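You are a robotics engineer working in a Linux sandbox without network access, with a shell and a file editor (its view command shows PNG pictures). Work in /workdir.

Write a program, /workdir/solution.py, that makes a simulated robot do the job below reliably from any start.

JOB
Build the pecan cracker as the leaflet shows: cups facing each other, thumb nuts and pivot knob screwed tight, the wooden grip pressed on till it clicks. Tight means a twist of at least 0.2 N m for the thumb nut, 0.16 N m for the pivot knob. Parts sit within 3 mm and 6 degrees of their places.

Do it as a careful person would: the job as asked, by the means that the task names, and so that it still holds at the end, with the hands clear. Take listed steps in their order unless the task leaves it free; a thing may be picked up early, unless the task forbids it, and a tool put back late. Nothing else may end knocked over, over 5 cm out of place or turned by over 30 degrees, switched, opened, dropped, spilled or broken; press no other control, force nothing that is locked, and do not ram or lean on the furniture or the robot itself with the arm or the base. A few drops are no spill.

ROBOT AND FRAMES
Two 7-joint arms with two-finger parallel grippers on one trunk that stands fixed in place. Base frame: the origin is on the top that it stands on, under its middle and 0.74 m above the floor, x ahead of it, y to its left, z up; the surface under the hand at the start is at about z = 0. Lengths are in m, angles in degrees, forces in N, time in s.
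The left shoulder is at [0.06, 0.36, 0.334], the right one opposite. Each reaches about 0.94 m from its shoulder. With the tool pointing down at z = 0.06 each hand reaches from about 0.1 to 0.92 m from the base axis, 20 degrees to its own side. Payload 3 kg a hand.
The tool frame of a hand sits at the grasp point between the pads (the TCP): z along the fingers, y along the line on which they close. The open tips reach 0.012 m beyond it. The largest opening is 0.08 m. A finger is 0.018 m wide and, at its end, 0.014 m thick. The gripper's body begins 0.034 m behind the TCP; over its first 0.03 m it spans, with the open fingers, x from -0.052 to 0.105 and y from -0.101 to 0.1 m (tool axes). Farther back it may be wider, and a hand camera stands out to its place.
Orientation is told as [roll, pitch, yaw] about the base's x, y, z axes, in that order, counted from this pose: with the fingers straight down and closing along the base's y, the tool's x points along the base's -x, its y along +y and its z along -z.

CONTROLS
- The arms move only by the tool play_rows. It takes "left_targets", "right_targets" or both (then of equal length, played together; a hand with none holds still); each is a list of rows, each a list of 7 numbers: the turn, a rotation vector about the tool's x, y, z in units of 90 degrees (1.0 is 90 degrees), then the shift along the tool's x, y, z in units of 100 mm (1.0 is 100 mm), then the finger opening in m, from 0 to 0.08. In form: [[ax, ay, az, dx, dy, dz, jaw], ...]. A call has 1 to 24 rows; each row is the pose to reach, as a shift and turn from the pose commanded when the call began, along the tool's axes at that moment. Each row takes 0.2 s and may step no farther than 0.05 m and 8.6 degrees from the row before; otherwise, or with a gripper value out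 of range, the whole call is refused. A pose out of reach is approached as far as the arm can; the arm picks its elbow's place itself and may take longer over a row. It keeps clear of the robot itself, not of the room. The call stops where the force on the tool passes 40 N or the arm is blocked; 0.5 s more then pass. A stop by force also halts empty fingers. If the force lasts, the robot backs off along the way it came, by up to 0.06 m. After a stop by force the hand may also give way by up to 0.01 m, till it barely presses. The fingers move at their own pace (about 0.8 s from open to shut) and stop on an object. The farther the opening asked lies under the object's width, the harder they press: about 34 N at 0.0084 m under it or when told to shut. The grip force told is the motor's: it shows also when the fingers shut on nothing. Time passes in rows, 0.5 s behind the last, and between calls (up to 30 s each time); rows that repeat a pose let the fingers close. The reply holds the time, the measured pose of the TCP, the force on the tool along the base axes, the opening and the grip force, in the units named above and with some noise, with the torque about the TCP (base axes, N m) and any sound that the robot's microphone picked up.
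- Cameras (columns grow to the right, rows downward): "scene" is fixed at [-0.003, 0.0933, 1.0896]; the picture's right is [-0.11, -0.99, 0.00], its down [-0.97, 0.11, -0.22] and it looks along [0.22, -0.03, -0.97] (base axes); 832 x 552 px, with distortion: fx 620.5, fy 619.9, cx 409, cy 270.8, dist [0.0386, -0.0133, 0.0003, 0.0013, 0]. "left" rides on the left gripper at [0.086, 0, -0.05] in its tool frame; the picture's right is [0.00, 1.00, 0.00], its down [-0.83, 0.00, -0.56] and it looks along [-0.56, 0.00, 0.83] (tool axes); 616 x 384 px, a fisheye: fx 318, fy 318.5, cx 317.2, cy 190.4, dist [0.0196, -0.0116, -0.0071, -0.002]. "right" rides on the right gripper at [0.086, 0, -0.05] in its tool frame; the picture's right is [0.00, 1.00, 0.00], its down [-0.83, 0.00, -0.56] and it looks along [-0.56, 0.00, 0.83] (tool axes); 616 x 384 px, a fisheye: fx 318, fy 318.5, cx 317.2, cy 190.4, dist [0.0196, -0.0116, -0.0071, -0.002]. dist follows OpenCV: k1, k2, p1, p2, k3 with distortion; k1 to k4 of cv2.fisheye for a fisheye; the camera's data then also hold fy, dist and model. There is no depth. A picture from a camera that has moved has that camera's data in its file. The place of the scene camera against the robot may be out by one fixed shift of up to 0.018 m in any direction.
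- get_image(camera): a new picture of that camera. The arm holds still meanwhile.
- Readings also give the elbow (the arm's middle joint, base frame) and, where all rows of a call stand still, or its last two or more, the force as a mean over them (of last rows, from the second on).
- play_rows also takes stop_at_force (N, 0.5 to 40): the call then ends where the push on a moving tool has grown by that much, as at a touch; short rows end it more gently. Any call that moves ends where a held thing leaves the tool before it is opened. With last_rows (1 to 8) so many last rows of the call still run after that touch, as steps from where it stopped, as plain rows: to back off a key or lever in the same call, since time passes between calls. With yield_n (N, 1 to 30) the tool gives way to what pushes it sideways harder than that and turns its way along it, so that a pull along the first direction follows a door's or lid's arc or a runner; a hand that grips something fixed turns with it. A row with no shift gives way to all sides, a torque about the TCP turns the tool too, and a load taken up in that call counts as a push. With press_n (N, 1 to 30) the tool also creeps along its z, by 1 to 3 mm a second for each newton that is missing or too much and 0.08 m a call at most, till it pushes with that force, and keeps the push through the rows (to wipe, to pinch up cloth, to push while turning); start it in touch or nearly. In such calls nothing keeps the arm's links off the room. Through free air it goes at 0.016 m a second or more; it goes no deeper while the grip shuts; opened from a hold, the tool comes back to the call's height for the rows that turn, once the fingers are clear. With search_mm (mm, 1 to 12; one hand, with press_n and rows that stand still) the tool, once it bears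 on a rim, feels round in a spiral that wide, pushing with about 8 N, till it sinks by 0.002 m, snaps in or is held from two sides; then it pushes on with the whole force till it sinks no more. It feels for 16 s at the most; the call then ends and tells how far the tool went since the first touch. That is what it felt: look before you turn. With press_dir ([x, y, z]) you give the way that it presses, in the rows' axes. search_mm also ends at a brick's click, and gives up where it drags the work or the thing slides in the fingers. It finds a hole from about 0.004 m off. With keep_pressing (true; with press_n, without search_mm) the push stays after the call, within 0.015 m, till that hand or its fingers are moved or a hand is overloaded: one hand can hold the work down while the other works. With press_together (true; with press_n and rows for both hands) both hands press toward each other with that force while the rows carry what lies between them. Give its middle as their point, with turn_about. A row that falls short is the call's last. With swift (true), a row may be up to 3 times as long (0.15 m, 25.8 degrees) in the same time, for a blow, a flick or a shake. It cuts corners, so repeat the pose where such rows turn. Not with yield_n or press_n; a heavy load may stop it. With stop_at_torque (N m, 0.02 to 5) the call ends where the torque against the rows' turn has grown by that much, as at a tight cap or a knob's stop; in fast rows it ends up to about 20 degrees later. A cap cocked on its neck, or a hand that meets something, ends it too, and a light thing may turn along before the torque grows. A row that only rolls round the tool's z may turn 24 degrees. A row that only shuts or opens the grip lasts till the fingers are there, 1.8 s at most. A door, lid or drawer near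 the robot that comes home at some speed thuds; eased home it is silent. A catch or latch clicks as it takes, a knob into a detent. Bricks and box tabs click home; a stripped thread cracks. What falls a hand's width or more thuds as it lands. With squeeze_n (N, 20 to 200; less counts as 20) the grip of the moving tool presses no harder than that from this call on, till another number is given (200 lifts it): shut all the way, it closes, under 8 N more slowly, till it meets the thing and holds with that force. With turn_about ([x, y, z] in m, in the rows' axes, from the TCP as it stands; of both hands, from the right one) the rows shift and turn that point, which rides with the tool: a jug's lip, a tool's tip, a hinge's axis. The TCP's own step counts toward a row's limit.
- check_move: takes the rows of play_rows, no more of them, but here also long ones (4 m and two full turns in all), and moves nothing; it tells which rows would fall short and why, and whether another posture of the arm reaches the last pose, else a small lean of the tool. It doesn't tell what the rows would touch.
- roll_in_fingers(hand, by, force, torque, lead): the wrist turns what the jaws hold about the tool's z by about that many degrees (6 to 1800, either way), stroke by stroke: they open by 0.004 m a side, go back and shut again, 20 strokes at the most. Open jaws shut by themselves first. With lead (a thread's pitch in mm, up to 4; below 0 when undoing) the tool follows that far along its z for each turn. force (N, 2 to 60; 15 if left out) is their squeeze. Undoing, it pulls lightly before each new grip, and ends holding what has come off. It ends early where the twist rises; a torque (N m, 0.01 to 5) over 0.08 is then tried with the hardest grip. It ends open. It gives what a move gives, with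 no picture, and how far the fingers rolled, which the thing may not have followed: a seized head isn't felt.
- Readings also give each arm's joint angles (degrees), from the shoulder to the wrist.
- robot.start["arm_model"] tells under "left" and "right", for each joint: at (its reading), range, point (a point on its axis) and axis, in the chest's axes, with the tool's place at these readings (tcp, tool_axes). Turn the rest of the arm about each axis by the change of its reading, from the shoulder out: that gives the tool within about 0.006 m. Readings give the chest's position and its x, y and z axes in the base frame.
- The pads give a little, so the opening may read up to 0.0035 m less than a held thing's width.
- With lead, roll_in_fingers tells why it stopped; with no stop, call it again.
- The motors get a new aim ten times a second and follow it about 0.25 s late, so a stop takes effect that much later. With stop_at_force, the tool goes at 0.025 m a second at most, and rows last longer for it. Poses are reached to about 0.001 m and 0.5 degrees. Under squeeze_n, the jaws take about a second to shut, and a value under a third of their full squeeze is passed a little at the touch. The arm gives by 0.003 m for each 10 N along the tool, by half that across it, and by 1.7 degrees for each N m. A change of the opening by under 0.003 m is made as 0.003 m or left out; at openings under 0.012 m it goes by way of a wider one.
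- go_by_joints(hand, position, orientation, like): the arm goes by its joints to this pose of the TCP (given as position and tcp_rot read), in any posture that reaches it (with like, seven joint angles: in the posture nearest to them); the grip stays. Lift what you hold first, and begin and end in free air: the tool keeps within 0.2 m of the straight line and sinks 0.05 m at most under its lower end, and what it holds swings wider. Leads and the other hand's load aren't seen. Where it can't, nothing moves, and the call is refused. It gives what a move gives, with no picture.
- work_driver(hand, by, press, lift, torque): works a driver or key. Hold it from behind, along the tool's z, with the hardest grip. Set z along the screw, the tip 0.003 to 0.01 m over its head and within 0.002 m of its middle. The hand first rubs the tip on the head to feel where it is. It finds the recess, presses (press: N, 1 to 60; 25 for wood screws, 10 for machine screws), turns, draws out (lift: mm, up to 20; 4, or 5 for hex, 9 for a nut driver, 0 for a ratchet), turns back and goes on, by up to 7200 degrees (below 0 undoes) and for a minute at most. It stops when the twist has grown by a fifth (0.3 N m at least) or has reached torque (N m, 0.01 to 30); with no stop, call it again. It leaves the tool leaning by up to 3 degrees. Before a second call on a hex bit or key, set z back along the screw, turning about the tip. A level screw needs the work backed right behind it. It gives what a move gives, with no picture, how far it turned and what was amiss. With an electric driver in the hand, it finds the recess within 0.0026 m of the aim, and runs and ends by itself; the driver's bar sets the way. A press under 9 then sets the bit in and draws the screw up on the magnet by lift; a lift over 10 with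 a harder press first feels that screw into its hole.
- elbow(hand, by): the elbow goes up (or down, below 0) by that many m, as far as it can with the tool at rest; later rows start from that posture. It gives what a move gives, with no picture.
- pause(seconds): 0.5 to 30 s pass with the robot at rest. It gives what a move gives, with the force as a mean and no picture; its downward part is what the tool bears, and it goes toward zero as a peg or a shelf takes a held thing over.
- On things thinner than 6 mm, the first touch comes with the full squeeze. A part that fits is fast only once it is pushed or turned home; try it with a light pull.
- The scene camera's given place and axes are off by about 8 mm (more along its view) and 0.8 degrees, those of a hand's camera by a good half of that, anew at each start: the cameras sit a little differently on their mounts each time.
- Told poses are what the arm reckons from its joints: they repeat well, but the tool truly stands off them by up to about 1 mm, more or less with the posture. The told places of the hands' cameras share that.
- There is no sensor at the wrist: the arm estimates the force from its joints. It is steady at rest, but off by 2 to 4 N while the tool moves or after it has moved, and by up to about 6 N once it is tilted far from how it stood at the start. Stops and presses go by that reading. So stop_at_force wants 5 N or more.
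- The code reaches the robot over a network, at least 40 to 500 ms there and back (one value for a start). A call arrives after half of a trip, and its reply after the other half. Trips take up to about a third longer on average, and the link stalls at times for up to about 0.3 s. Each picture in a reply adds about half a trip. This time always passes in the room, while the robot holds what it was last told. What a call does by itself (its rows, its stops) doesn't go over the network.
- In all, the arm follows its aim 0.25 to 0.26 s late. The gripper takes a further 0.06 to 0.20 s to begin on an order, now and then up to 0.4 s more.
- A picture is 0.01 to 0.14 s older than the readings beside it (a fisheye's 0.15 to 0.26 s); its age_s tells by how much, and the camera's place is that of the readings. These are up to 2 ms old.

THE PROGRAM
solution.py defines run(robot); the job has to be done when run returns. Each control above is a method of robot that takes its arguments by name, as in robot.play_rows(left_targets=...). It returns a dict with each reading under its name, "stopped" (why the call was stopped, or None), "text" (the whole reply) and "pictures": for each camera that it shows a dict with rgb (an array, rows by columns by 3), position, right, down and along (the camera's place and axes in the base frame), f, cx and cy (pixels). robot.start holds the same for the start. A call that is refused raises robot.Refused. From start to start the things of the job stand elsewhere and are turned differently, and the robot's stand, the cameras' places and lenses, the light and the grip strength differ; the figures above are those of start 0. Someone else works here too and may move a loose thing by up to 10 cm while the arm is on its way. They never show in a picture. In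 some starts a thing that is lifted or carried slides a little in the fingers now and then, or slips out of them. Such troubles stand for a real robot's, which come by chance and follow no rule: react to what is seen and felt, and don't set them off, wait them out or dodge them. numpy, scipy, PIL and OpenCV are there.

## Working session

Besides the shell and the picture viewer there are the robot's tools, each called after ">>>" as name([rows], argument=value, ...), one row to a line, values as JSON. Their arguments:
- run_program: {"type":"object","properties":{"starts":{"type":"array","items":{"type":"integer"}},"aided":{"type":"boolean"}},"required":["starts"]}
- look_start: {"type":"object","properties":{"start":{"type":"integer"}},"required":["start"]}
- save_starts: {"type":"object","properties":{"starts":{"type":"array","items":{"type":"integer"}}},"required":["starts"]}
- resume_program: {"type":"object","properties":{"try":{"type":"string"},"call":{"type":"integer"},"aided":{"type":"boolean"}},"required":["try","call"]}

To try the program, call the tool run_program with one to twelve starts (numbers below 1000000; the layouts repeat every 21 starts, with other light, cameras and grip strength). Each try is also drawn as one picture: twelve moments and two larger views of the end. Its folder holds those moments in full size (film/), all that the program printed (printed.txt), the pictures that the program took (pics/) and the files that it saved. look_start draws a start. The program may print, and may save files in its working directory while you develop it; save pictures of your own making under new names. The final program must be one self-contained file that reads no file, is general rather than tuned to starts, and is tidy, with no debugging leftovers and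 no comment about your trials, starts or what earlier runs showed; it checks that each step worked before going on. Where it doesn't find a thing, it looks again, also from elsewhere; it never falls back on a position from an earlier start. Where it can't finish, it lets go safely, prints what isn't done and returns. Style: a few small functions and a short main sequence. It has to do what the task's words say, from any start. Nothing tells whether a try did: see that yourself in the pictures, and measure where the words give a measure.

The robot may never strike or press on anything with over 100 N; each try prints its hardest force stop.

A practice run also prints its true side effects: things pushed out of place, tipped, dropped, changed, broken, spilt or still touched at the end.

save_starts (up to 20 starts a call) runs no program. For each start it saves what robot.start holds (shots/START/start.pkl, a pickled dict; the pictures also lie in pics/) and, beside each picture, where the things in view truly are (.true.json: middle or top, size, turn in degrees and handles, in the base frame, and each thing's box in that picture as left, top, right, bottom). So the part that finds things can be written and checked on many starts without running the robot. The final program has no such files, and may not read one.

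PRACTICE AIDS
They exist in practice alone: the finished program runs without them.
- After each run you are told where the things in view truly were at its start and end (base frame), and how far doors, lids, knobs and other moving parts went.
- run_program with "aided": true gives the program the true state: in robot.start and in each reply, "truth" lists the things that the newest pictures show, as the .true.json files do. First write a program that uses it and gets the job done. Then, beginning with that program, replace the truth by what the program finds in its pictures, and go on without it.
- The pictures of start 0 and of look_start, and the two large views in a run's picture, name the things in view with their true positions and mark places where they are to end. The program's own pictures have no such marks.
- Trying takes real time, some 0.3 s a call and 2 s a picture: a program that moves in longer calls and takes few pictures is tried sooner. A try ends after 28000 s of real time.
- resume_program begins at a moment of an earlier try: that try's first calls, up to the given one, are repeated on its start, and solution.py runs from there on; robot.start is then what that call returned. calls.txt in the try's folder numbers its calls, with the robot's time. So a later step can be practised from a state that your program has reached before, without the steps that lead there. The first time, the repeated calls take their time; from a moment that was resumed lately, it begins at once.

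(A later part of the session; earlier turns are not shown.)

```bash
cd /workdir; cat src/e_room.py; cat src/b_parts.py
```

```text
# ---------------------------------------------------------------- getting about

@dataclass
class Way:
    """A tool pose with an opening (mm), and the posture q from which an arm goes straight down to it."""
    arm: Arm
    goal: np.ndarray
    opening: float = 80
    cost: float = 0
    hold: object = None
    q: np.ndarray = None
    step: np.ndarray = None         # the shift by which a part is to be dragged from there

    def likeness(self, other):
        off = inv(self.goal) @ other.goal
        return (self.arm is other.arm) * np.exp(-norm(off[:3, 3]) / 0.03 - angle(off) / 35)


def cheapest(ways):
    return sorted(ways, key=lambda way: way.cost)


def price(ways):
    return min([50] + [way.cost for way in ways])


def is_clear(arm, a, b, obstacles):
    """Whether the arm can swing from posture a to b, with room that grows away from both."""
    q = np.linspace(a, b, 3 + int(abs(b - a).max() / 4))
    points = arm.tools(q)[:, :3, 3]
    straight = np.linspace(points[0], points[-1], 30)
    if cdist(points, straight).min(1).max() > 0.17 or points[:, 2].min() < points[[0, -1], 2].min() - 0.04:
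        return False
    gaps = arm.gaps(q, obstacles)
    ends = gaps[[0, -1]] - 0.2 * abs(gaps[[0, -1]]) + 0.05 * cdist(points, points[[0, -1]])
    return (gaps >= np.minimum(0.02, ends.min(1))).all()


def way_out(arm, q, obstacles):
    """Postures that lead from q, step by step, to where there is more room."""
    steps = 0.04 * unit(np.array(list(itertools.product((-1, 0, 1), (-1, 0, 1), (0, 1)))))
    trail = [q]
    for _ in range(10):
        tool = arm.tools(trail[-1][None])[0]
        near, reached = arm.solve(np.array([pose(step) @ tool for step in steps]), np.tile(trail[-1], (len(steps), 1)))
        near = near[reached & (abs(near - trail[-1]).max(1) < 30)]
        best = near[np.argsort(-arm.gaps(near, obstacles))] if len(near) else []
        trail += list(itertools.islice((b for b in best if is_clear(arm, trail[-1], b, obstacles)), 1))
        if arm.gaps(trail[-1][None], obstacles) > 0.05:
            break
    return trail


def drawn_in(a, b, share=0.5):
    """A high posture near the shoulder, on the way between two others."""
    return np.r_[(a[0] + a[2] + b[0] + b[2]) / 2, -10, 0, 135, 0, 55, a[6] + share * (b[6] - a[6])]


def detours(arm, a, b):
    """Lists of postures to pass between a and b: none, then higher and wider ones."""
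    ends = np.array([a, b])
    yield []
    for height in (0.2, 0.33):
        tools = arm.tools(ends)
        tools[:, 2, 3] = np.maximum(tools[:, 2, 3], height)
        raised, reached = arm.solve(tools, ends)
        first, last = np.where(reached[:, None], raised, ends)
        yield from ([first], [last], [first, last])
        for hub in (drawn_in(first, last, share) for share in (0.5, 0, 1)):
            yield from ([hub], [first, hub], [hub, last], [first, hub, last])


def wanderings(arm, out, back, obstacles):
    """Routes that join two trees of random free swings, grown from the ends of both trails."""
    random, trees = np.random.default_rng(0), ([out], [back])
    for side in (0, 1) * 150:
        end = trees[side][0][-1]
        aim = (end + drawn_in(end, trees[1 - side][0][-1])) / 2 + random.normal(size=7) * (35, 25, 30, 25, 50, 30, 50)
        aim = np.clip(aim, *(arm.limits + ((10,), (-10,))))
        trail = min(trees[side], key=lambda trail: norm(trail[-1] - aim))
        step = trail[-1] + (aim - trail[-1]) * min(1, 40 / abs(aim - trail[-1]).max())
        if arm.gaps(step[None], obstacles) > 0.03 and is_clear(arm, trail[-1], step, obstacles):
            trees[side].append(trail + [step])
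            for other in sorted(trees[1 - side], key=lambda trail: norm(trail[-1] - step))[:2]:
                if is_clear(arm, step, other[-1], obstacles):
                    yield (trees[side][-1] + other[::-1])[::1 - 2 * side]


def routes(arm, q, obstacles):
    """Lists of postures that lead the arm to q, the simplest first."""
    def joined(out, back, count):
        for via in itertools.islice(detours(arm, out[-1], back[-1]), count):
            if not via or arm.gaps(np.array(via), obstacles).min() > 0.015:
                yield out + via + back[::-1]

    if arm.gaps(arm.q[None], obstacles) > 0:
        yield from joined([arm.q], [q], 4)
    out, back = (way_out(arm, end, obstacles) for end in (arm.q, q))
    yield from joined(out, back, None)
    yield from wanderings(arm, out, back, obstacles)


class Room:
    """The robot and what it knows of the things round it."""

    def __init__(self, robot):
        self.arms, self.stand, self.parts = [Arm(robot, side) for side in ('left', 'right')], stand(), kit()
        self.base = Thing('base', base_model(), 'green', ONE_WAY)
        self.leaflet = Thing('leaflet', leaflet_model(), 'white', ONE_WAY)
        self.skins = {thing: skin(thing.model.solids, (16 if thing is self.leaflet else 6) * MM)
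                      for thing in (self.base, self.leaflet, *self.parts)}
        self.tried, self.base_lost = [], False

    def other(self, arm):
        return self.arms[arm is self.arms[0]]

    def part(self, name):
        return next(part for part in self.parts if part.name == name)

    def seat(self, part):
        return self.base.pose @ part.seat

    def target(self, part):
        """The seat, shifted as far as the part's guide stands off its own."""
        seat = self.seat(part)
        if part.guide:
            guide = self.part(part.guide)
            seat[:2, 3] = (guide.pose @ inv(guide.seat) @ part.seat)[:2, 3]
        return seat

    def fitted(self):
        return [part for part in self.parts if part.fitted]

    def built(self):
        return [self.base] + self.fitted()

    def set_base(self, T):
        for part in self.fitted():
            part.pose = T @ inv(self.base.pose) @ part.pose
        self.base.pose = T

    def gap_round(self, part):
        """How many mm a part lies from the nearest other thing."""
        return min(cdist(apply(part.pose, self.skins[part]), apply(thing.pose, points)).min()
                   for thing, points in self.skins.items() if thing is not part and thing.pose is not None) / MM

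    def is_free(self, part, T):
        """Whether a part could have this pose, as far as no other thing is in its place."""
        core = apply(T, (self.skins[part] + part.model.middle) / 2)
        return all(thing.model.contains(apply(inv(thing.pose), core)).mean() < (0.7 if thing in self.built() else 0.1)
                   for thing in self.skins if thing is not part and thing.pose is not None)

    def is_resting(self, part, T):
        """Whether a part at this pose would touch the table or what is built, without being sunk in it."""
        def buried(points, things):
            return (points[:, 2] < 0).any() or any(thing.model.contains(apply(inv(thing.pose), points)).any()
                                                   for thing in things if thing is not part)

        corners = part.model.corners + 1.5 * MM * unit(part.model.middle - part.model.corners)
        return (buried(apply(shift(z=-3.5) @ T, self.skins[part]), self.built())
                and not buried(apply(shift(z=1.5) @ T, corners), [self.base] + self.fitted()[1:]))

    def obstacles(self, arm, skip=None, parked=False):
        """Balls for everything that this arm has to keep off; the other arm as it stands, or parked."""
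        other = self.other(arm)
        q = (other.rest if parked else other.q)[None]
        hand = as_balls(apply(other.tools(q)[0], np.outer(np.linspace(0, -0.1, 3), UP)), 0.11)
        things = [as_balls(apply(thing.pose, points), 6 * MM * (thing is self.leaflet))
                  for thing, points in self.skins.items()
                  if thing.pose is not None and thing not in (skip, arm.load, other.load)]
        return np.vstack([self.stand, other.balls(q)[0] + (0, 0, 0, 0.015), hand, *things])

    def feasible(self, wishes, rise, margin, skip=None):
        """Those of an arm's ways that are open from rise mm above, with their postures, the best first."""
        if not wishes:
            return []
        arm = wishes[0].arm
        obstacles, free = self.obstacles(arm, skip, parked=True), []
        for way in wishes:
            boxes, gap = hand_boxes(way.opening), 100
            for height in np.linspace(0, rise, 1 + int(rise / 25)):
                if gap > margin:
                    gap = min(gap, gap_to_boxes([shift(z=height) @ way.goal], boxes, obstacles)[0] / MM)
            if gap > margin and lowest(way.goal[None], boxes) > 0.5 * MM:
                free.append(replace(way, cost=way.cost + 3 * np.exp((margin - gap) / 2)))
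        if not free:
            return []
        seeds = np.array([arm.seeds(way.goal) for way in free], float)
        which = np.repeat(np.arange(len(free)), seeds.shape[1])
        goals = np.array([way.goal for way in free])[which]
        low, reached = arm.solve(goals, seeds.reshape(-1, 7))
        high, reached_high = arm.solve(shift(z=rise) @ goals, low)
        strain = np.maximum(arm.strain(low), arm.strain(high))
        best = {}
        for i in sorted(np.flatnonzero(reached & reached_high & (abs(high - low).max(1) < 30)), key=strain.__getitem__):
            way = free[which[i]]
            if which[i] not in best or way.cost + strain[i] < best[which[i]].cost - 0.2:
                gap = arm.link_gaps(np.array([low[i], high[i]]), obstacles).min() / MM
                cost = way.cost + strain[i] + 2.5 * np.exp((12 - gap) / 10) + 5 * sum(map(way.likeness, self.tried))
                if gap > 5 and (which[i] not in best or cost < best[which[i]].cost):
                    best[which[i]] = replace(way, q=high[i], cost=cost)
        return cheapest(best.values())

    def travel(self, arm, q):
        obstacles = self.obstacles(arm)
        for route in routes(arm, q, obstacles):
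            if all(is_clear(arm, a, b, obstacles) for a, b in zip(route, route[1:])):
                for posture in route:
                    if abs(posture - arm.q).max() > 0.5:
                        for leg in np.linspace(arm.q, posture, 2 + int(abs(posture - arm.q)[:6].max() / 35))[1:]:
                            arm.swing(leg)
                return
        raise Trouble('there is no free way for the arm')

    def park(self, arm):
        if abs(arm.q - arm.rest).max() > 10:
            self.travel(arm, arm.rest)

    def go(self, ways):
        """Takes the first of the ways that is open, and returns it."""
        trouble = Trouble('the place is out of reach')
        for _ in range(5):
            if not ways:
                break
            way = ways[0]
            self.park(self.other(way.arm))
            self.tried.append(way)
            try:
                self.travel(way.arm, way.q)
                return way
            except Slip:
                raise
            except Trouble as error:
                trouble, ways = error, [other for other in ways if way.likeness(other) < 0.5]
        raise trouble

    def look_from(self, *wishes):
        """A picture from the best of the ways, given arm by arm, in a list that is empty if none is open."""
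        try:
            way = self.go(cheapest([way for ways in wishes for way in self.feasible(ways, 0, 15)]))
        except Trouble:
            return []
        return [way.arm.look()]
# ---------------------------------------------------------------- the kit

ONE_WAY = [np.eye(4)]
TWO_WAYS = [turn('z', a) for a in (0, 180)]
ANY_WAY = [turn('z', a) for a in range(0, 360, 15)]


@dataclass(eq=False)
class Thing:
    name: str
    model: Model
    colour: str                     # of its first solids, one word each
    turns: list                     # the turns about its z that leave it alike
    seat: np.ndarray = None         # its place on the base
    entry: float = 0                # how far over its seat it meets its guide, mm
    pinch: tuple = None             # x, y, z of the finger tips as it lies, when it is taken to be fitted, mm
    yaws: tuple = (0,)              # the hand's yaws that suit the pinch
    width: float = 0                # between the jaws, mm
    short: float = 1.5              # how far over its seat it may stop when it is put on, mm
    pitch: float = 0                # of its thread, mm
    clicks: bool = False            # whether it is pressed on
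    guide: str = None               # the part that it goes on, where that has play
    needs: tuple = ()               # the parts that have to stand right for it
    lying: np.ndarray = field(default_factory=lambda: np.eye(4))    # how it has to lie to be taken and fitted
    pose: np.ndarray = None
    fitted: bool = False
    fallen: bool = False            # whether it may have toppled

    def lies_on_side(self):
        return self.lying[2, 2] < 0.9

    def middle(self):
        return apply(self.pose, self.model.middle)

    def down(self):
        return -self.pose[2, :3]

    def righted(self, down):
        """The nearest direction of its own that points down when it lies as it should."""
        return unit(down * (1, 1, 0)) if self.lies_on_side() else 0 * down - UP

    def lean(self, down):
        return between(down, self.righted(down))

    def squared(self):
        """As it lies, but at the origin, and turned square to the axes unless it is round from above."""
        T = self.model.resting(self.down())
        return turn('z', heading(self.pose @ inv(T)) * (self.turns is ANY_WAY and abs(T[2, 2]) > 0.9)) @ T

    def rests(self):
        """How it may lie after a fall: on each of its sides that differ, the right one first."""
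        downs = [UP, -UP, (1, 0, 0), (0, 1, 0), (-1, 0, 0), (0, -1, 0)][:{1: 6, 2: 4}.get(len(self.turns), 3)]
        downs = np.array(downs[len(self.model.solids) == 1:])
        return [self.lying] + [self.model.resting(down) for down in downs if self.lean(down) > 1]

    def error(self, T, target):
        """How far one pose is from another, in mm and degrees, leaving out turns that make no difference."""
        off = inv(target) @ T
        distance = norm(apply(off, self.model.middle) - self.model.middle) / MM
        if self.turns is ANY_WAY:
            return distance, between(off[2, :3], UP)
        return distance, min(angle(off @ other) for other in self.turns)

    def is_near(self, T, target, mm, degrees):
        return all(np.less(self.error(T, target), (mm, degrees)))


def holes(height, d, *places):
    return [(level(circle(x, y, d), z), normal) for x, y in places for z, normal in ((0, -UP), (height, UP))]


def ring(d, height, hole, boss=0):
    return Model([rod(0, 0, d, boss, height)] + [rod(0, 0, 12, 0, boss)] * (boss > 0), holes(height, hole, (0, 0)))


def cup(x0, x1, z):
    return apply(shift(z=z) @ turn('y', 90), rod(0, 0, 17.7, x0, x1))


def base_model():
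    solids = [box(0, 0, 300, 160, 0, 19), box(0, 0, 279.6, 139.7, 19, 27), box(18.3, 0, 52.5, 19, 27, 38.6),
              pin(-104.1, 0, 6, 27, 68.5, 1.9, 4.1), rod(110, 42, 12, 27, 57), pin(110, 42, 7.6, 57, 66.8, 1.9, 6),
              box(110, -60, 38.8, 11.7, 27, 47)]
    for s in (-1, 1):
        solids += [box(12.9, s * 24.75, 29.6, 30.1, 27, 57.3), pin(12.9, s * 28, 6, 57.3, 76, 1.9, 4.1),
                   box(-106.2, s * 23.25, 35.2, 4.5, 27, 31.6), box(-54.1, s * 48.6, 35.4, 4.6, 27, 31.6),
                   box(-81.6, s * 37, 2.3, 11.4, 27, 31.6), box(-26.6, s * 37, 2.3, 11.4, 27, 31.6),
                   box(110 + s * 22.1, -60, 5.4, 11.7, 27, 54.8)]
    return Model(solids, spacing=3 * MM)


def leaflet_model():
    sheet = apply(shift(y=-94) @ turn('x', 62), box(0, 150, 420, 300, -2, 0))
    return Model([sheet], spacing=8 * MM)


def kit():
    """The parts in the leaflet's order."""
    bead = np.stack([level(rectangle(0, 0, 47.5 + 2.6 * np.cos(a), 87.5 + 2.6 * np.cos(a), 4.5), 10 + 1.3 * np.sin(a))
                     for a in np.radians((-60, -20, 20, 60, 90))])
    pan = Model([bead, box(0, 0, 48.4, 88.2, 0, 9, 4)], [(level(rectangle(0, 0, 45.5, 85.5, 2.6), 11.3), UP)])
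    anvil = Model([box(0, 0, 40, 40, 0, 32, 3.2), cup(20, 30, 20.6)], holes(32, 7.9, (0, 0)))
    ram = Model([box(0, 0, 89, 17.7, 0, 18), cup(-54.7, -44.5, 9), pin(34.8, 0, 8, 18, 34.2, 3.2, 3.9)])
    keeper = Model([box(0, 0, 30, 80, 0, 8, 3)], holes(8, 7.8, (0, -28), (0, 28)))
    lever = Model([box(0, -86, 15.7, 148, 0, 10), rod(0, 0, 32, 0, 10)]
                  + [pin(0, y, 8, 10, 26, 3.3, 3.8) for y in (-42, -150)], holes(10, 12.8, (0, 0)))
    link = Model([box(0, 0, 75, 20, 0, 8, 5)], holes(8, 9.5, (-27.5, 0), (27.5, 0)))
    grip = Model([lathe(0, 0, (8, 17.6), (15, 23.2), (22, 28), (32.3, 27.6), (39, 18)), rod(0, 0, 17.8, 0, 14)],
                 holes(0, 9, (0, 0))[:1])
    guard = Model([box(0, 0, 41, 81, 40.5, 42.5), rod(0, 0, 13.7, 42.5, 56.7)]
                  + [box(0, y, 41, 2, 0, 40.5) for y in (-39.5, 39.5)])
    nuts = [Thing('thumb nut', ring(25.6, 14, 6.4, 4), 'brass', ANY_WAY, seat, entry, (0, 0, 3), (0,), 26, entry - 0.7, 1)
            for seat, entry in ((shift(-104.1, 0, 59), 9.5), (shift(12.9, 28, 65.7), 10.3),
                                (shift(12.9, -28, 65.7), 10.3))]
    return [
        Thing('shell pan', pan, 'steel', TWO_WAYS, shift(-54.1, 0, 27), 5, (0, 18, 6.5), (90,), 50),
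        Thing('anvil', anvil, 'red brass', ONE_WAY, shift(-104.1, 0, 27), 41.5, (0, 0, 14), (0, 180), 40),
        Thing('ram', ram, 'steel brass', ONE_WAY, shift(20.2, 0, 38.6), 19, (20, 0, 4), (0, 180), 18),
        Thing('keeper plate', keeper, 'black', TWO_WAYS, shift(12.9, 0, 57.7), 19, (0, 0, 2), (90,), 30),
        *nuts,
        Thing('spacer', ring(28, 20, 12.9), 'white', ANY_WAY, shift(110, 42, 27), 40, (0, 0, 9), (0,), 28),
        Thing('lever', lever, 'red', ONE_WAY, shift(110, 42, 47), 20, (0, -66, 2), (90, -90), 16),
        Thing('pivot knob', ring(33.6, 15, 8.5, 4), 'black', ANY_WAY, shift(110, 42, 57), 9.8, (0, 0, 3), (0,), 34,
              9.1, 1.25),
        Thing('toggle link', link, 'steel', TWO_WAYS, shift(82.5, 0, 57), 16, (0, 0, 2), (0,), 20,
              needs=('ram', 'lever')),
        Thing('grip', grip, 'brown', ANY_WAY, shift(110, -108, 57), 18, (4, 0, 3), (0,), 28, 10, clicks=True,
              guide='lever', needs=('lever',), lying=shift(z=14) @ turn('y', 90) @ shift(z=-20)),
        Thing('shell guard', guard, 'orange', TWO_WAYS, shift(-54.1, 0, 31), 8, (0, 0, 45), (0, 45, 90, 135), 14, 5,
              guide='shell pan', needs=('ram',))]
```

```bash
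cd /workdir; cat src/a_geometry.py; cat src/c_vision.py
```

```text
"""Builds the pecan cracker.

The hand cameras are calibrated on the cracker's base, and the parts are found by fitting their solid models to
the pictures. Each part is then fetched by whichever arm reaches it, fitted in the leaflet's order and checked.
Models are written in mm; poses are 4 x 4 matrices in m.
"""
import copy
import itertools
from dataclasses import dataclass, field, replace

import cv2
import numpy as np
from scipy.spatial.distance import cdist
from scipy.spatial.transform import Rotation

MM = 1e-3
inv, norm = np.linalg.inv, np.linalg.norm


class Trouble(Exception):
    """A step did not work out; it may be tried again."""


class Slip(Trouble):
    """The load has left the fingers."""


# ---------------------------------------------------------------- geometry

def pose(point=(0, 0, 0), axes=np.eye(3)):
    T = np.eye(4)
    T[:3, :3], T[:3, 3] = axes, point
    return T


def shift(x=0, y=0, z=0):
    return pose(np.array([x, y, z]) * MM)


def turn(axes, degrees):
    return pose(axes=Rotation.from_euler(axes, degrees, degrees=True).as_matrix())


def nudge(v):
    """The pose of a small shift (m) and rotation vector (rad)."""
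    return pose(v[:3], Rotation.from_rotvec(v[3:6]).as_matrix())


def apply(T, points):
    return np.asarray(points) @ T[:3, :3].T + T[:3, 3]


def unit(v):
    return v / (norm(v, axis=-1, keepdims=True) + 1e-12)


def angle(T):
    return np.degrees(Rotation.from_matrix(T[:3, :3]).magnitude())


def between(a, b):
    """The angle between unit vectors."""
    return np.degrees(np.arccos(np.clip((a * b).sum(-1), -1, 1)))


def heading(T):
    return np.degrees(np.arctan2(T[1, 0] - T[0, 1], T[0, 0] + T[1, 1]))


UP = np.array([0, 0, 1.0])
DOWN = turn('y', 180)


def hand_pose(point, yaw=0, tilt=0):
    """A tool pose with the fingers down; a positive tilt leans the hand away from its camera."""
    return pose(point) @ turn('z', yaw) @ turn('y', tilt) @ DOWN


def circle(x, y, d):
    a = np.radians(np.arange(0, 360, 15))
    return np.c_[x + d / 2 * np.cos(a), y + d / 2 * np.sin(a)]


def rectangle(x, y, w, h, r=0):
    corners = np.array([(1, 1), (-1, 1), (-1, -1), (1, -1)])[:, None] * (w / 2 - r, h / 2 - r)
    a = np.radians(np.arange(4)[:, None] * 90 + np.linspace(0, 90, 5 if r else 1))
    return (corners + r * np.stack([np.cos(a), np.sin(a)], -1)).reshape(-1, 2) + (x, y)


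def level(outline, z):
    return np.c_[outline, np.full(len(outline), z)] * MM


def box(x, y, w, h, z0, z1, r=0):
    """A solid is a stack of rings of corner points."""
    return np.stack([level(rectangle(x, y, w, h, r), z) for z in (z0, z1)])


def lathe(x, y, *profile):
    return np.stack([level(circle(x, y, d), z) for z, d in profile])


def rod(x, y, d, z0, z1):
    return lathe(x, y, (z0, d), (z1, d))


def pin(x, y, d, z0, z1, chamfer, tip):
    return lathe(x, y, (z0, d), (z1 - chamfer, d), (z1, tip))


def face_normals(solid):
    """Outward normals by band and side, with the end faces as the first and the last band."""
    sides = unit(np.cross(np.roll(solid[:-1], -1, 1) - solid[:-1], solid[1:] - solid[:-1]))
    ends = [unit(np.cross(ring - ring[0], np.roll(ring, -1, 0) - ring[0]).sum(0)) for ring in solid[[0, -1]]]
    return np.concatenate([-ends[0] + 0 * sides[:1], sides, ends[1] + 0 * sides[:1]])


class Model:
    """Convex solids and the rims of their holes, with points sampled along all edges."""

    def __init__(self, solids, rims=(), spacing=2 * MM):
        self.solids, self.planes = solids, []
        self.corners = np.vstack([solid.reshape(-1, 3) for solid in solids])
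        edges = []
        for number, solid in enumerate(solids):
            n = face_normals(solid)
            normals = np.vstack([n[0, :1], n[1:-1].reshape(-1, 3), n[-1, :1]])
            self.planes.append((normals, (solid.reshape(-1, 3) @ normals.T).max(0)))
            edges += [(solid, np.roll(solid, -1, 1), n[:-1], n[1:], number),
                      (solid[:-1], solid[1:], np.roll(n[1:-1], 1, 1), n[1:-1], number)]
        for rim, normal in rims:
            n = 0 * rim + normal
            edges.append((rim, np.roll(rim, -1, 0), n, n, -1))
        a, b, n1, n2 = (np.concatenate([e[k].reshape(-1, 3) for e in edges]) for k in range(4))
        owner = np.concatenate([np.full(e[0].size // 3, e[4]) for e in edges])
        length = norm(b - a, axis=1)
        count = np.maximum(1, np.round(length / spacing)).astype(int)
        i = np.repeat(np.arange(len(a)), count)
        along = np.concatenate([(np.arange(k) + 0.5) / k for k in count])
        self.points, self.tangents = a[i] + (b - a)[i] * along[:, None], unit(b - a)[i]
        self.n1, self.n2, self.owner, self.length = n1[i], n2[i], owner[i], (length / count)[i]
        self.sharp = ((self.n1 * self.n2).sum(1) < 0.6) | (self.owner < 0)
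        self.middle = (self.points.min(0) + self.points.max(0)) / 2
        self.probes = self.points + 0.3 * MM * unit(self.n1 + self.n2) * np.where(self.feet(-UP)[:, None], (1, 1, -1), 1)

    def feet(self, down):
        """Which points lie on the edges on which the solids stand."""
        return (np.maximum(self.n1 @ down, self.n2 @ down) > 0.98) & (self.owner >= 0)

    def resting(self, down):
        """Its pose on the table's origin with this direction of its own pointing down."""
        x = unit(np.cross(np.eye(3)[abs(down).argmin()], down))
        T = pose(axes=np.array([x, np.cross(x, down), -down]))
        return pose((*-apply(T, self.middle)[:2], (self.corners @ down).max())) @ T

    def contains(self, points):
        return np.any([(points @ normals.T < offsets).all(1) for normals, offsets in self.planes], 0)

    def hides(self, points, eye, owner=-1):
        """Which of the points lie in a solid, or behind one as seen from the eye."""
        hidden = np.zeros(len(points), bool)
        for number, (normals, offsets) in enumerate(self.planes):
            here, there = points @ normals.T - offsets, eye @ normals.T - offsets
            t = here / (here - there + 1e-12)
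            enter = np.where(here > 0, np.where(there < 0, t, 2), 0).max(1)
            leave = np.where((here <= 0) & (there > 0), t, 1).min(1)
            hidden |= (enter < leave) & (owner != number)
        return hidden

    def visible(self, eye):
        """The indices of the points on outlines and sharp edges that the eye sees."""
        front1, front2 = (((eye - self.points) * n).sum(1) > 0 for n in (self.n1, self.n2))
        i = np.flatnonzero((front1 != front2) | (front1 & self.sharp))
        return i[~self.hides(self.probes[i], eye, self.owner[i])]


def skin(solids, spacing):
    """Points spread over the solids' surfaces."""
    quads = []
    for solid in solids:
        closed = np.concatenate([0 * solid[:1] + solid[0].mean(0), solid, 0 * solid[:1] + solid[-1].mean(0)])
        turned = np.roll(closed, -1, 1)
        quads += list(np.stack([closed[:-1], turned[:-1], closed[1:], turned[1:]], 2).reshape(-1, 4, 3))
    points = []
    for a, b, c, d in quads:
        u, v = (np.linspace(0, 1, 2 + int(max(norm(e), norm(f)) / spacing))
                for e, f in ((b - a, d - c), (c - a, d - b)))
        u, v = u[:, None, None], v[None, :, None]
        points.append(((a + (b - a) * u) * (1 - v) + (c + (d - c) * u) * v).reshape(-1, 3))
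    points = np.vstack(points)
    return points[np.unique(np.round(points / (0.7 * spacing)), axis=0, return_index=True)[1]]
# ---------------------------------------------------------------- seeing

COLOURS = {'steel': ((-0.17, 0.27, 0.1), (0.08, 0.11, 0.45)), 'white': ((-0.13, 0.2, 0.3), (0.08, 0.1, 0.4)),
           'black': ((-0.17, 0.3, -0.9), (0.1, 0.14, 0.4)), 'brown': ((0.19, 0.14, -0.75), (0.14, 0.13, 0.45)),
           'red': ((0.8, 0.21, -0.7), (0.3, 0.2, 0.5)), 'orange': ((0.37, -0.35, -0.1), (0.16, 0.22, 0.5)),
           'brass': ((0.06, -0.7, -0.15), (0.14, 0.28, 0.6)), 'green': ((-0.55, 0.13, -0.4), (0.2, 0.2, 0.7))}
CORNERS = np.array(list(itertools.product((-1, 1), repeat=3)))
CELL = 2 * MM
TABLE = CELL * np.stack(np.meshgrid(np.arange(-60, 392), np.arange(-344, 344)), -1)


def edge_field(image):
    """Per pixel the gradient's doubled angle as a vector, of length near 1 on a clear edge."""
    gx, gy = (cv2.Sobel(image, -1, *order, scale=1 / 8) for order in ((1, 0), (0, 1)))
    xx, yy, xy = (cv2.transform(g, np.ones((1, 3))) for g in (gx * gx, gy * gy, gx * gy))
    return np.dstack([xx - yy, 2 * xy]) / (xx + yy + 30)[..., None]


def doubled(normals):
    return np.c_[normals[:, 0] ** 2 - normals[:, 1] ** 2, 2 * normals[:, 0] * normals[:, 1]]


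def sample(image, at):
    if not at.size:
        return np.zeros((*at.shape[:-1], 1))
    flat = at.reshape(len(at), -1, 2).astype(np.float32)
    values = cv2.remap(image, flat, None, cv2.INTER_LINEAR, borderMode=cv2.BORDER_REPLICATE)
    return values.reshape(*at.shape[:-1], -1)


def tones(image):
    """Per pixel how much redder, bluer and brighter it is than the wooden table, on a log scale."""
    r, g, b = np.log(image + 4).transpose(2, 0, 1)
    tone = np.dstack([r - g, b - g, g])
    wood = (abs(r - g - 0.18) < 0.11) & (abs(b - g + 0.25) < 0.17) & (g > 4)
    return tone - np.median(tone[wood if wood.any() else ~wood], 0)


def likeness(tone, colour):
    middle, spread = np.float32(COLOURS[colour])
    return np.exp(-0.5 * (((tone - middle) / spread) ** 2).sum(-1) ** 2 / 4)


class View:
    """A picture from a hand camera."""

    def __init__(self, picture, arm):
        self.lens, self.arm, self.tool = picture, arm, arm.tool
        axes = np.c_[picture['right'], picture['down'], picture['along']]
        self.told = pose(picture['position'], Rotation.from_matrix(axes).as_matrix())
        self.image = cv2.GaussianBlur(picture['rgb'].astype(np.float32), (0, 0), 0.6)
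        self.edges, self.tones = edge_field(self.image), tones(self.image)
        self.load = [(arm.load, arm.tool @ arm.held)] if arm.load else []
        lens = cv2.circle(np.zeros(self.image.shape[:2], np.float32), (int(picture['cx']), int(picture['cy'])),
                          int(picture['f']), 1, -1)
        self.clear = np.pad(lens[4:-4, 4:-4], 4)
        for middle, half in zip(*np.array(hand_boxes(arm.width))[:, -6:]):
            corners = self.pixels(apply(self.tool, middle + (half + MM) * CORNERS))
            cv2.fillConvexPoly(self.clear, cv2.convexHull(corners.astype(np.int32)), 0)

    @property
    def camera(self):
        return self.told @ self.arm.mount

    def project(self, local):
        """The pixels of points that are given in the camera's frame."""
        lens, r = self.lens, np.hypot(local[..., 0], local[..., 1]) + 1e-9
        t = np.minimum(np.arctan2(r, local[..., 2]), 1.3)
        scale = t * np.polyval([*lens['dist'][::-1], 1], t * t) / r
        return local[..., :2] * scale[..., None] * (lens['f'], lens['fy']) + (lens['cx'], lens['cy'])

    def pixels(self, points):
        return self.project(apply(inv(self.camera), points))

    def shows(self, points, thing=None, others=()):
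        """Which of the thing's points are in the picture, with no finger and no other thing before them."""
        free = sample(self.clear, self.pixels(points))[:, 0] > 0.5
        for other, T in self.load + [(other, other.pose) for other in others]:
            if other is not thing and free.any():
                free[free] = ~other.model.hides(apply(inv(T), points[free]), apply(inv(T), self.camera[:3, 3]))
        return free

    def stencil(self, colour):
        """The same view with nothing but the patches of one colour in it."""
        view = copy.copy(self)
        patches = likeness(cv2.GaussianBlur(self.tones, (0, 0), 1), colour) > 0.2
        view.image = cv2.GaussianBlur(np.dstack([patches] * 3) * np.float32(100), (0, 0), 1)
        view.edges = edge_field(view.image)
        return view


class Outline:
    """The edges of a thing as they should appear in a view; place(x) is its pose in the camera's frame."""

    def __init__(self, view, thing, place, x, others):
        model, C = thing.model, place(x)
        i = model.visible(inv(C)[:3, 3])
        i = i[view.shows(apply(view.camera @ C, model.probes[i]), thing, others)]
        self.view, self.at = view, view.project(apply(C, model.points[i]))
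        along = view.project(apply(C, model.points[i] + model.tangents[i] * model.length[i, None])) - self.at
        self.normals = unit(along)[:, ::-1] * (1, -1)
        # Edges on which a solid stands are blurred by shadows and mirror images, so they count less.
        self.weights = np.minimum(norm(along, axis=1), 6) * np.where(model.feet(-(view.camera @ C)[2, :3])[i], 0.2, 1)
        self.slopes = np.stack([view.project(apply(place(x + step), model.points[i])) - self.at
                                for step in 1e-6 * np.eye(len(x))], -1) / 1e-6

    def scores(self, changes, blur=0):
        """How many pixels of edge would be borne out after each of the changes to x."""
        edges = cv2.GaussianBlur(self.view.edges, (0, 0), blur) if blur > 0.5 else self.view.edges
        at = self.at + (changes @ self.slopes.reshape(-1, changes.shape[1]).T).reshape(len(changes), -1, 2)
        return sample(edges, at).reshape(len(changes), -1) @ (doubled(self.normals) * self.weights[:, None]).ravel()

    def offsets(self, reach):
        """How far along their normals the nearest edges in the picture lie, and how clear these are."""
        steps, tangents = np.arange(-reach - 1, reach + 1.1, 0.5), self.normals[:, ::-1] * (1, -1)
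        across = self.at[:, None] + self.normals[:, None] * steps[:, None]
        profile = sum(sample(self.view.image, across + k * tangents[:, None]) for k in (-1, 0, 1)) / 3
        rise = norm(profile[:, 2:] - profile[:, :-2], axis=-1)
        before, here, after, steps = rise[:, :-2], rise[:, 1:-1], rise[:, 2:], steps[2:-2]
        merit = ((here >= before) & (here > after)) * np.minimum(here, 25) * np.exp(-(steps / reach) ** 2)
        best = np.arange(len(merit)), merit.argmax(1)
        a, b, c = before[best], here[best], after[best]
        return (steps[best[1]] + 0.25 * np.clip((a - c) / (a - 2 * b + c - 1e-9), -1, 1),
                np.clip((b - 2.5) / 8, 0, 1) * (merit[best] > 0))


def scatter_search(outlines, spread):
    """The change that fits best among random ones of this spread, narrowed down in rounds."""
    random, best = np.random.default_rng(0), np.zeros((1, len(spread)))
    pixels = np.median(np.concatenate([norm(o.slopes * spread, axis=(1, 2)) for o in outlines]))
    for scale, count in ((1, 2000), (0.3, 40), (0.1, 30)):
        changes = (best[:, None] + scale * spread * random.normal(size=(len(best), count, len(spread))))
        changes = np.vstack([best, *changes])
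        scores = sum(o.scores(changes, 0.12 * scale * pixels) for o in outlines)
        best = changes[np.argsort(-scores * (1 - 0.01 * ((changes / spread) ** 2).sum(1)))[:20]]
    return best[0]


def align(thing, views, place, spread, others=(), reaches=(3, 3, 2, 2), search=True):
    """Fits x so that place(view, x) puts the thing's edges on those of the views.

    Returns x, which is taken to be within about the spread, and the share of the edges that are borne out.
    """
    def outlines():
        found = [Outline(view, thing, lambda y: place(view, y), x, others) for view in views]
        return [o for o in found if len(o.at)]

    x = np.zeros(len(spread))
    seen = outlines()
    if search and seen:
        x = scatter_search(seen, spread)
    for reach in reaches:
        seen = outlines()
        if not seen:
            return x, 0
        J = np.vstack([(o.slopes * o.normals[..., None]).sum(1) for o in seen])
        offsets, clear = np.hstack([o.offsets(reach) for o in seen])
        weights, change = 0.15 * clear * np.concatenate([o.weights for o in seen]), 0 * x
        for softness in (0.6, 0.4, 0.3, 0.25, 0.25):
            w = weights / (1 + ((J @ change - offsets) / (softness * reach)) ** 2) ** 2
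            change = np.linalg.solve(J.T @ (J * w[:, None]) + np.diag(spread ** -2), J.T @ (w * offsets) - x / spread ** 2)
        x = x + change
    return x, sum(o.scores(change[None])[0] for o in seen) / (sum(o.weights.sum() for o in seen) + 20)


def spread_of(mm, degrees):
    return np.r_[np.ones(3) * mm * MM, np.radians(np.ones(3) * degrees)] + 1e-7


def fit(thing, T, views, mm, degrees, others=(), frame=None):
    """The thing's pose near T and its support; it may be off by mm along and degrees about the frame's axes."""
    frame = pose(apply(T, thing.model.middle)) if frame is None else frame
    rest = inv(frame) @ T
    if thing.turns is ANY_WAY:
        degrees = np.multiply(degrees, abs(rest[:3, 2]) < 0.9)
    x, support = align(thing, views, lambda view, x: inv(view.camera) @ frame @ nudge(x) @ rest,
                       spread_of(mm, degrees), others)
    return frame @ nudge(x) @ rest, support


def patch(point, reach):
    """The cells of the table within so many m of a point."""
    (i, j), k = np.clip(np.int32((point[:2] - TABLE[0, 0]) / CELL / 4), 0, (112, 171)), int(reach / CELL / 4)
    return TABLE[4 * max(j - k, 0):4 * (j + k), 4 * max(i - k, 0):4 * (i + k)]


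def mosaic(views, cells, z):
    """The edge field and the tones over the cells at height z, as a blend of the views."""
    coarse = cv2.resize(cells, None, fx=0.25, fy=0.25)
    points, total, weights = np.dstack([coarse, np.full(coarse.shape[:2], z)]), 0, 1e-3
    for view in views:
        at = cv2.resize(np.float32(view.pixels(points)), None, fx=4, fy=4)
        weight = cv2.resize(np.float32(unit(points - view.camera[:3, 3])[..., 2] ** 6), None, fx=4, fy=4)
        weight = sample(view.clear, at) * weight[..., None]
        total = total + weight * np.dstack([edge_field(sample(view.image, at)), sample(view.tones, at)])
        weights = weights + weight
    return total / weights


def top_outline(thing, lying):
    """The height of the thing's main outline from above, with its points, directions and outward normals."""
    model = thing.model
    i = model.visible(apply(inv(lying), 10 * UP))
    z = apply(lying, model.points[i])[:, 2]
    height = max(z[z < z.min() + 0.06], key=lambda h: model.length[i][abs(z - h) < 2 * MM].sum())
    i = i[abs(z - height) < 8 * MM]
    flat = [v @ lying[:2, :3].T for v in (model.tangents[i], model.n1[i] + model.n2[i])]
    return height, apply(lying, model.points[i])[:, :2], unit(flat[0]), unit(flat[1])


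def proposals(thing, lying, views, count, cells=TABLE, span=360):
    """The likeliest poses of a thing that lies so, but turned by up to the span, by its outline and its colour."""
    height, points, tangents, outward = top_outline(thing, lying)
    layers = mosaic(views, cells, height)
    layers = np.dstack([layers[..., :2], likeness(layers[..., 2:], thing.colour.split()[0])])
    middle = (points.min(0) + points.max(0)) / 2
    reach = int(norm(points - middle, axis=1).max() / CELL) + 4
    layers = cv2.GaussianBlur(np.pad(layers, ((reach, reach), (reach, reach), (0, 0))), (0, 0), 0.3 + reach / 60)
    period = span / len(thing.turns) if abs(lying[2, 2]) > 0.9 else span
    found = []
    for yaw in np.arange(0, period, max(140 / reach, 3)):
        R, template = turn('z', yaw)[:2, :2], np.zeros((2 * reach + 1, 2 * reach + 1, 3), np.float32)
        for offset, values in ((0, np.c_[-doubled(tangents @ R.T), 0 * points[:, 0]]), (-3, UP / 2), (4, -UP / 2)):
            x, y = np.rint((points - middle + offset * MM * outward) @ R.T / CELL).astype(int).T + reach
            np.add.at(template, (y, x), values)
        scores = cv2.matchTemplate(layers, template, cv2.TM_CCORR)
        for _ in range(count):
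            _, score, _, (x, y) = cv2.minMaxLoc(scores)
            cv2.circle(scores, (x, y), 8, 0, -1)
            found.append((score, pose((*cells[y, x] - R @ middle, 0)) @ turn('z', yaw) @ lying))
    best = []
    for _, T in sorted(found, key=lambda item: -item[0]):
        if len(best) < count and not any(thing.is_near(T, other, 20, 25) for other in best):
            best.append(T)
    return best


def nearest(views, thing, T, count=3):
    """The views that show the most of a thing at this pose."""
    points = apply(T, thing.model.points[::5])
    merit = [view.shows(points, thing).mean() ** 2 / norm(view.camera[:3, 3] - points.mean(0)) for view in views]
    return [views[i] for i in np.argsort(merit)[::-1][:count] if merit[i] > 0]


def hue_match(thing, T, views, others=()):
    """How well the colours just inside the thing's edges are its own, from 0 to 1."""
    model, colours = thing.model, thing.colour.split()
    shares = {}
    for view in views:
        i = model.visible(apply(inv(T), view.camera[:3, 3]))
        i = i[view.shows(apply(T, model.probes[i]), thing, others)]
        for solid, colour in enumerate(colours):
            k = i[model.owner[i] == solid]
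            if len(k) > 5:
                inside = apply(T, model.points[k] - 2.5 * MM * unit(model.n1[k] + model.n2[k]))
                share = likeness(sample(view.tones, view.pixels(inside)), colour).mean()
                shares[solid] = max(shares.get(solid, 0), min(1, 2.5 * share))
    return np.mean(list(shares.values()) or 0)


def support_of(thing, T, views, others=()):
    """The share of the thing's edges that the views bear out."""
    return align(thing, views, lambda view, x: inv(view.camera) @ nudge(x) @ T, spread_of(0.1, 0), others, (2,), False)[1]


def merit_of(thing, T, views, others=()):
    return support_of(thing, T, views, others) * (0.4 + 0.6 * hue_match(thing, T, views, others))
```

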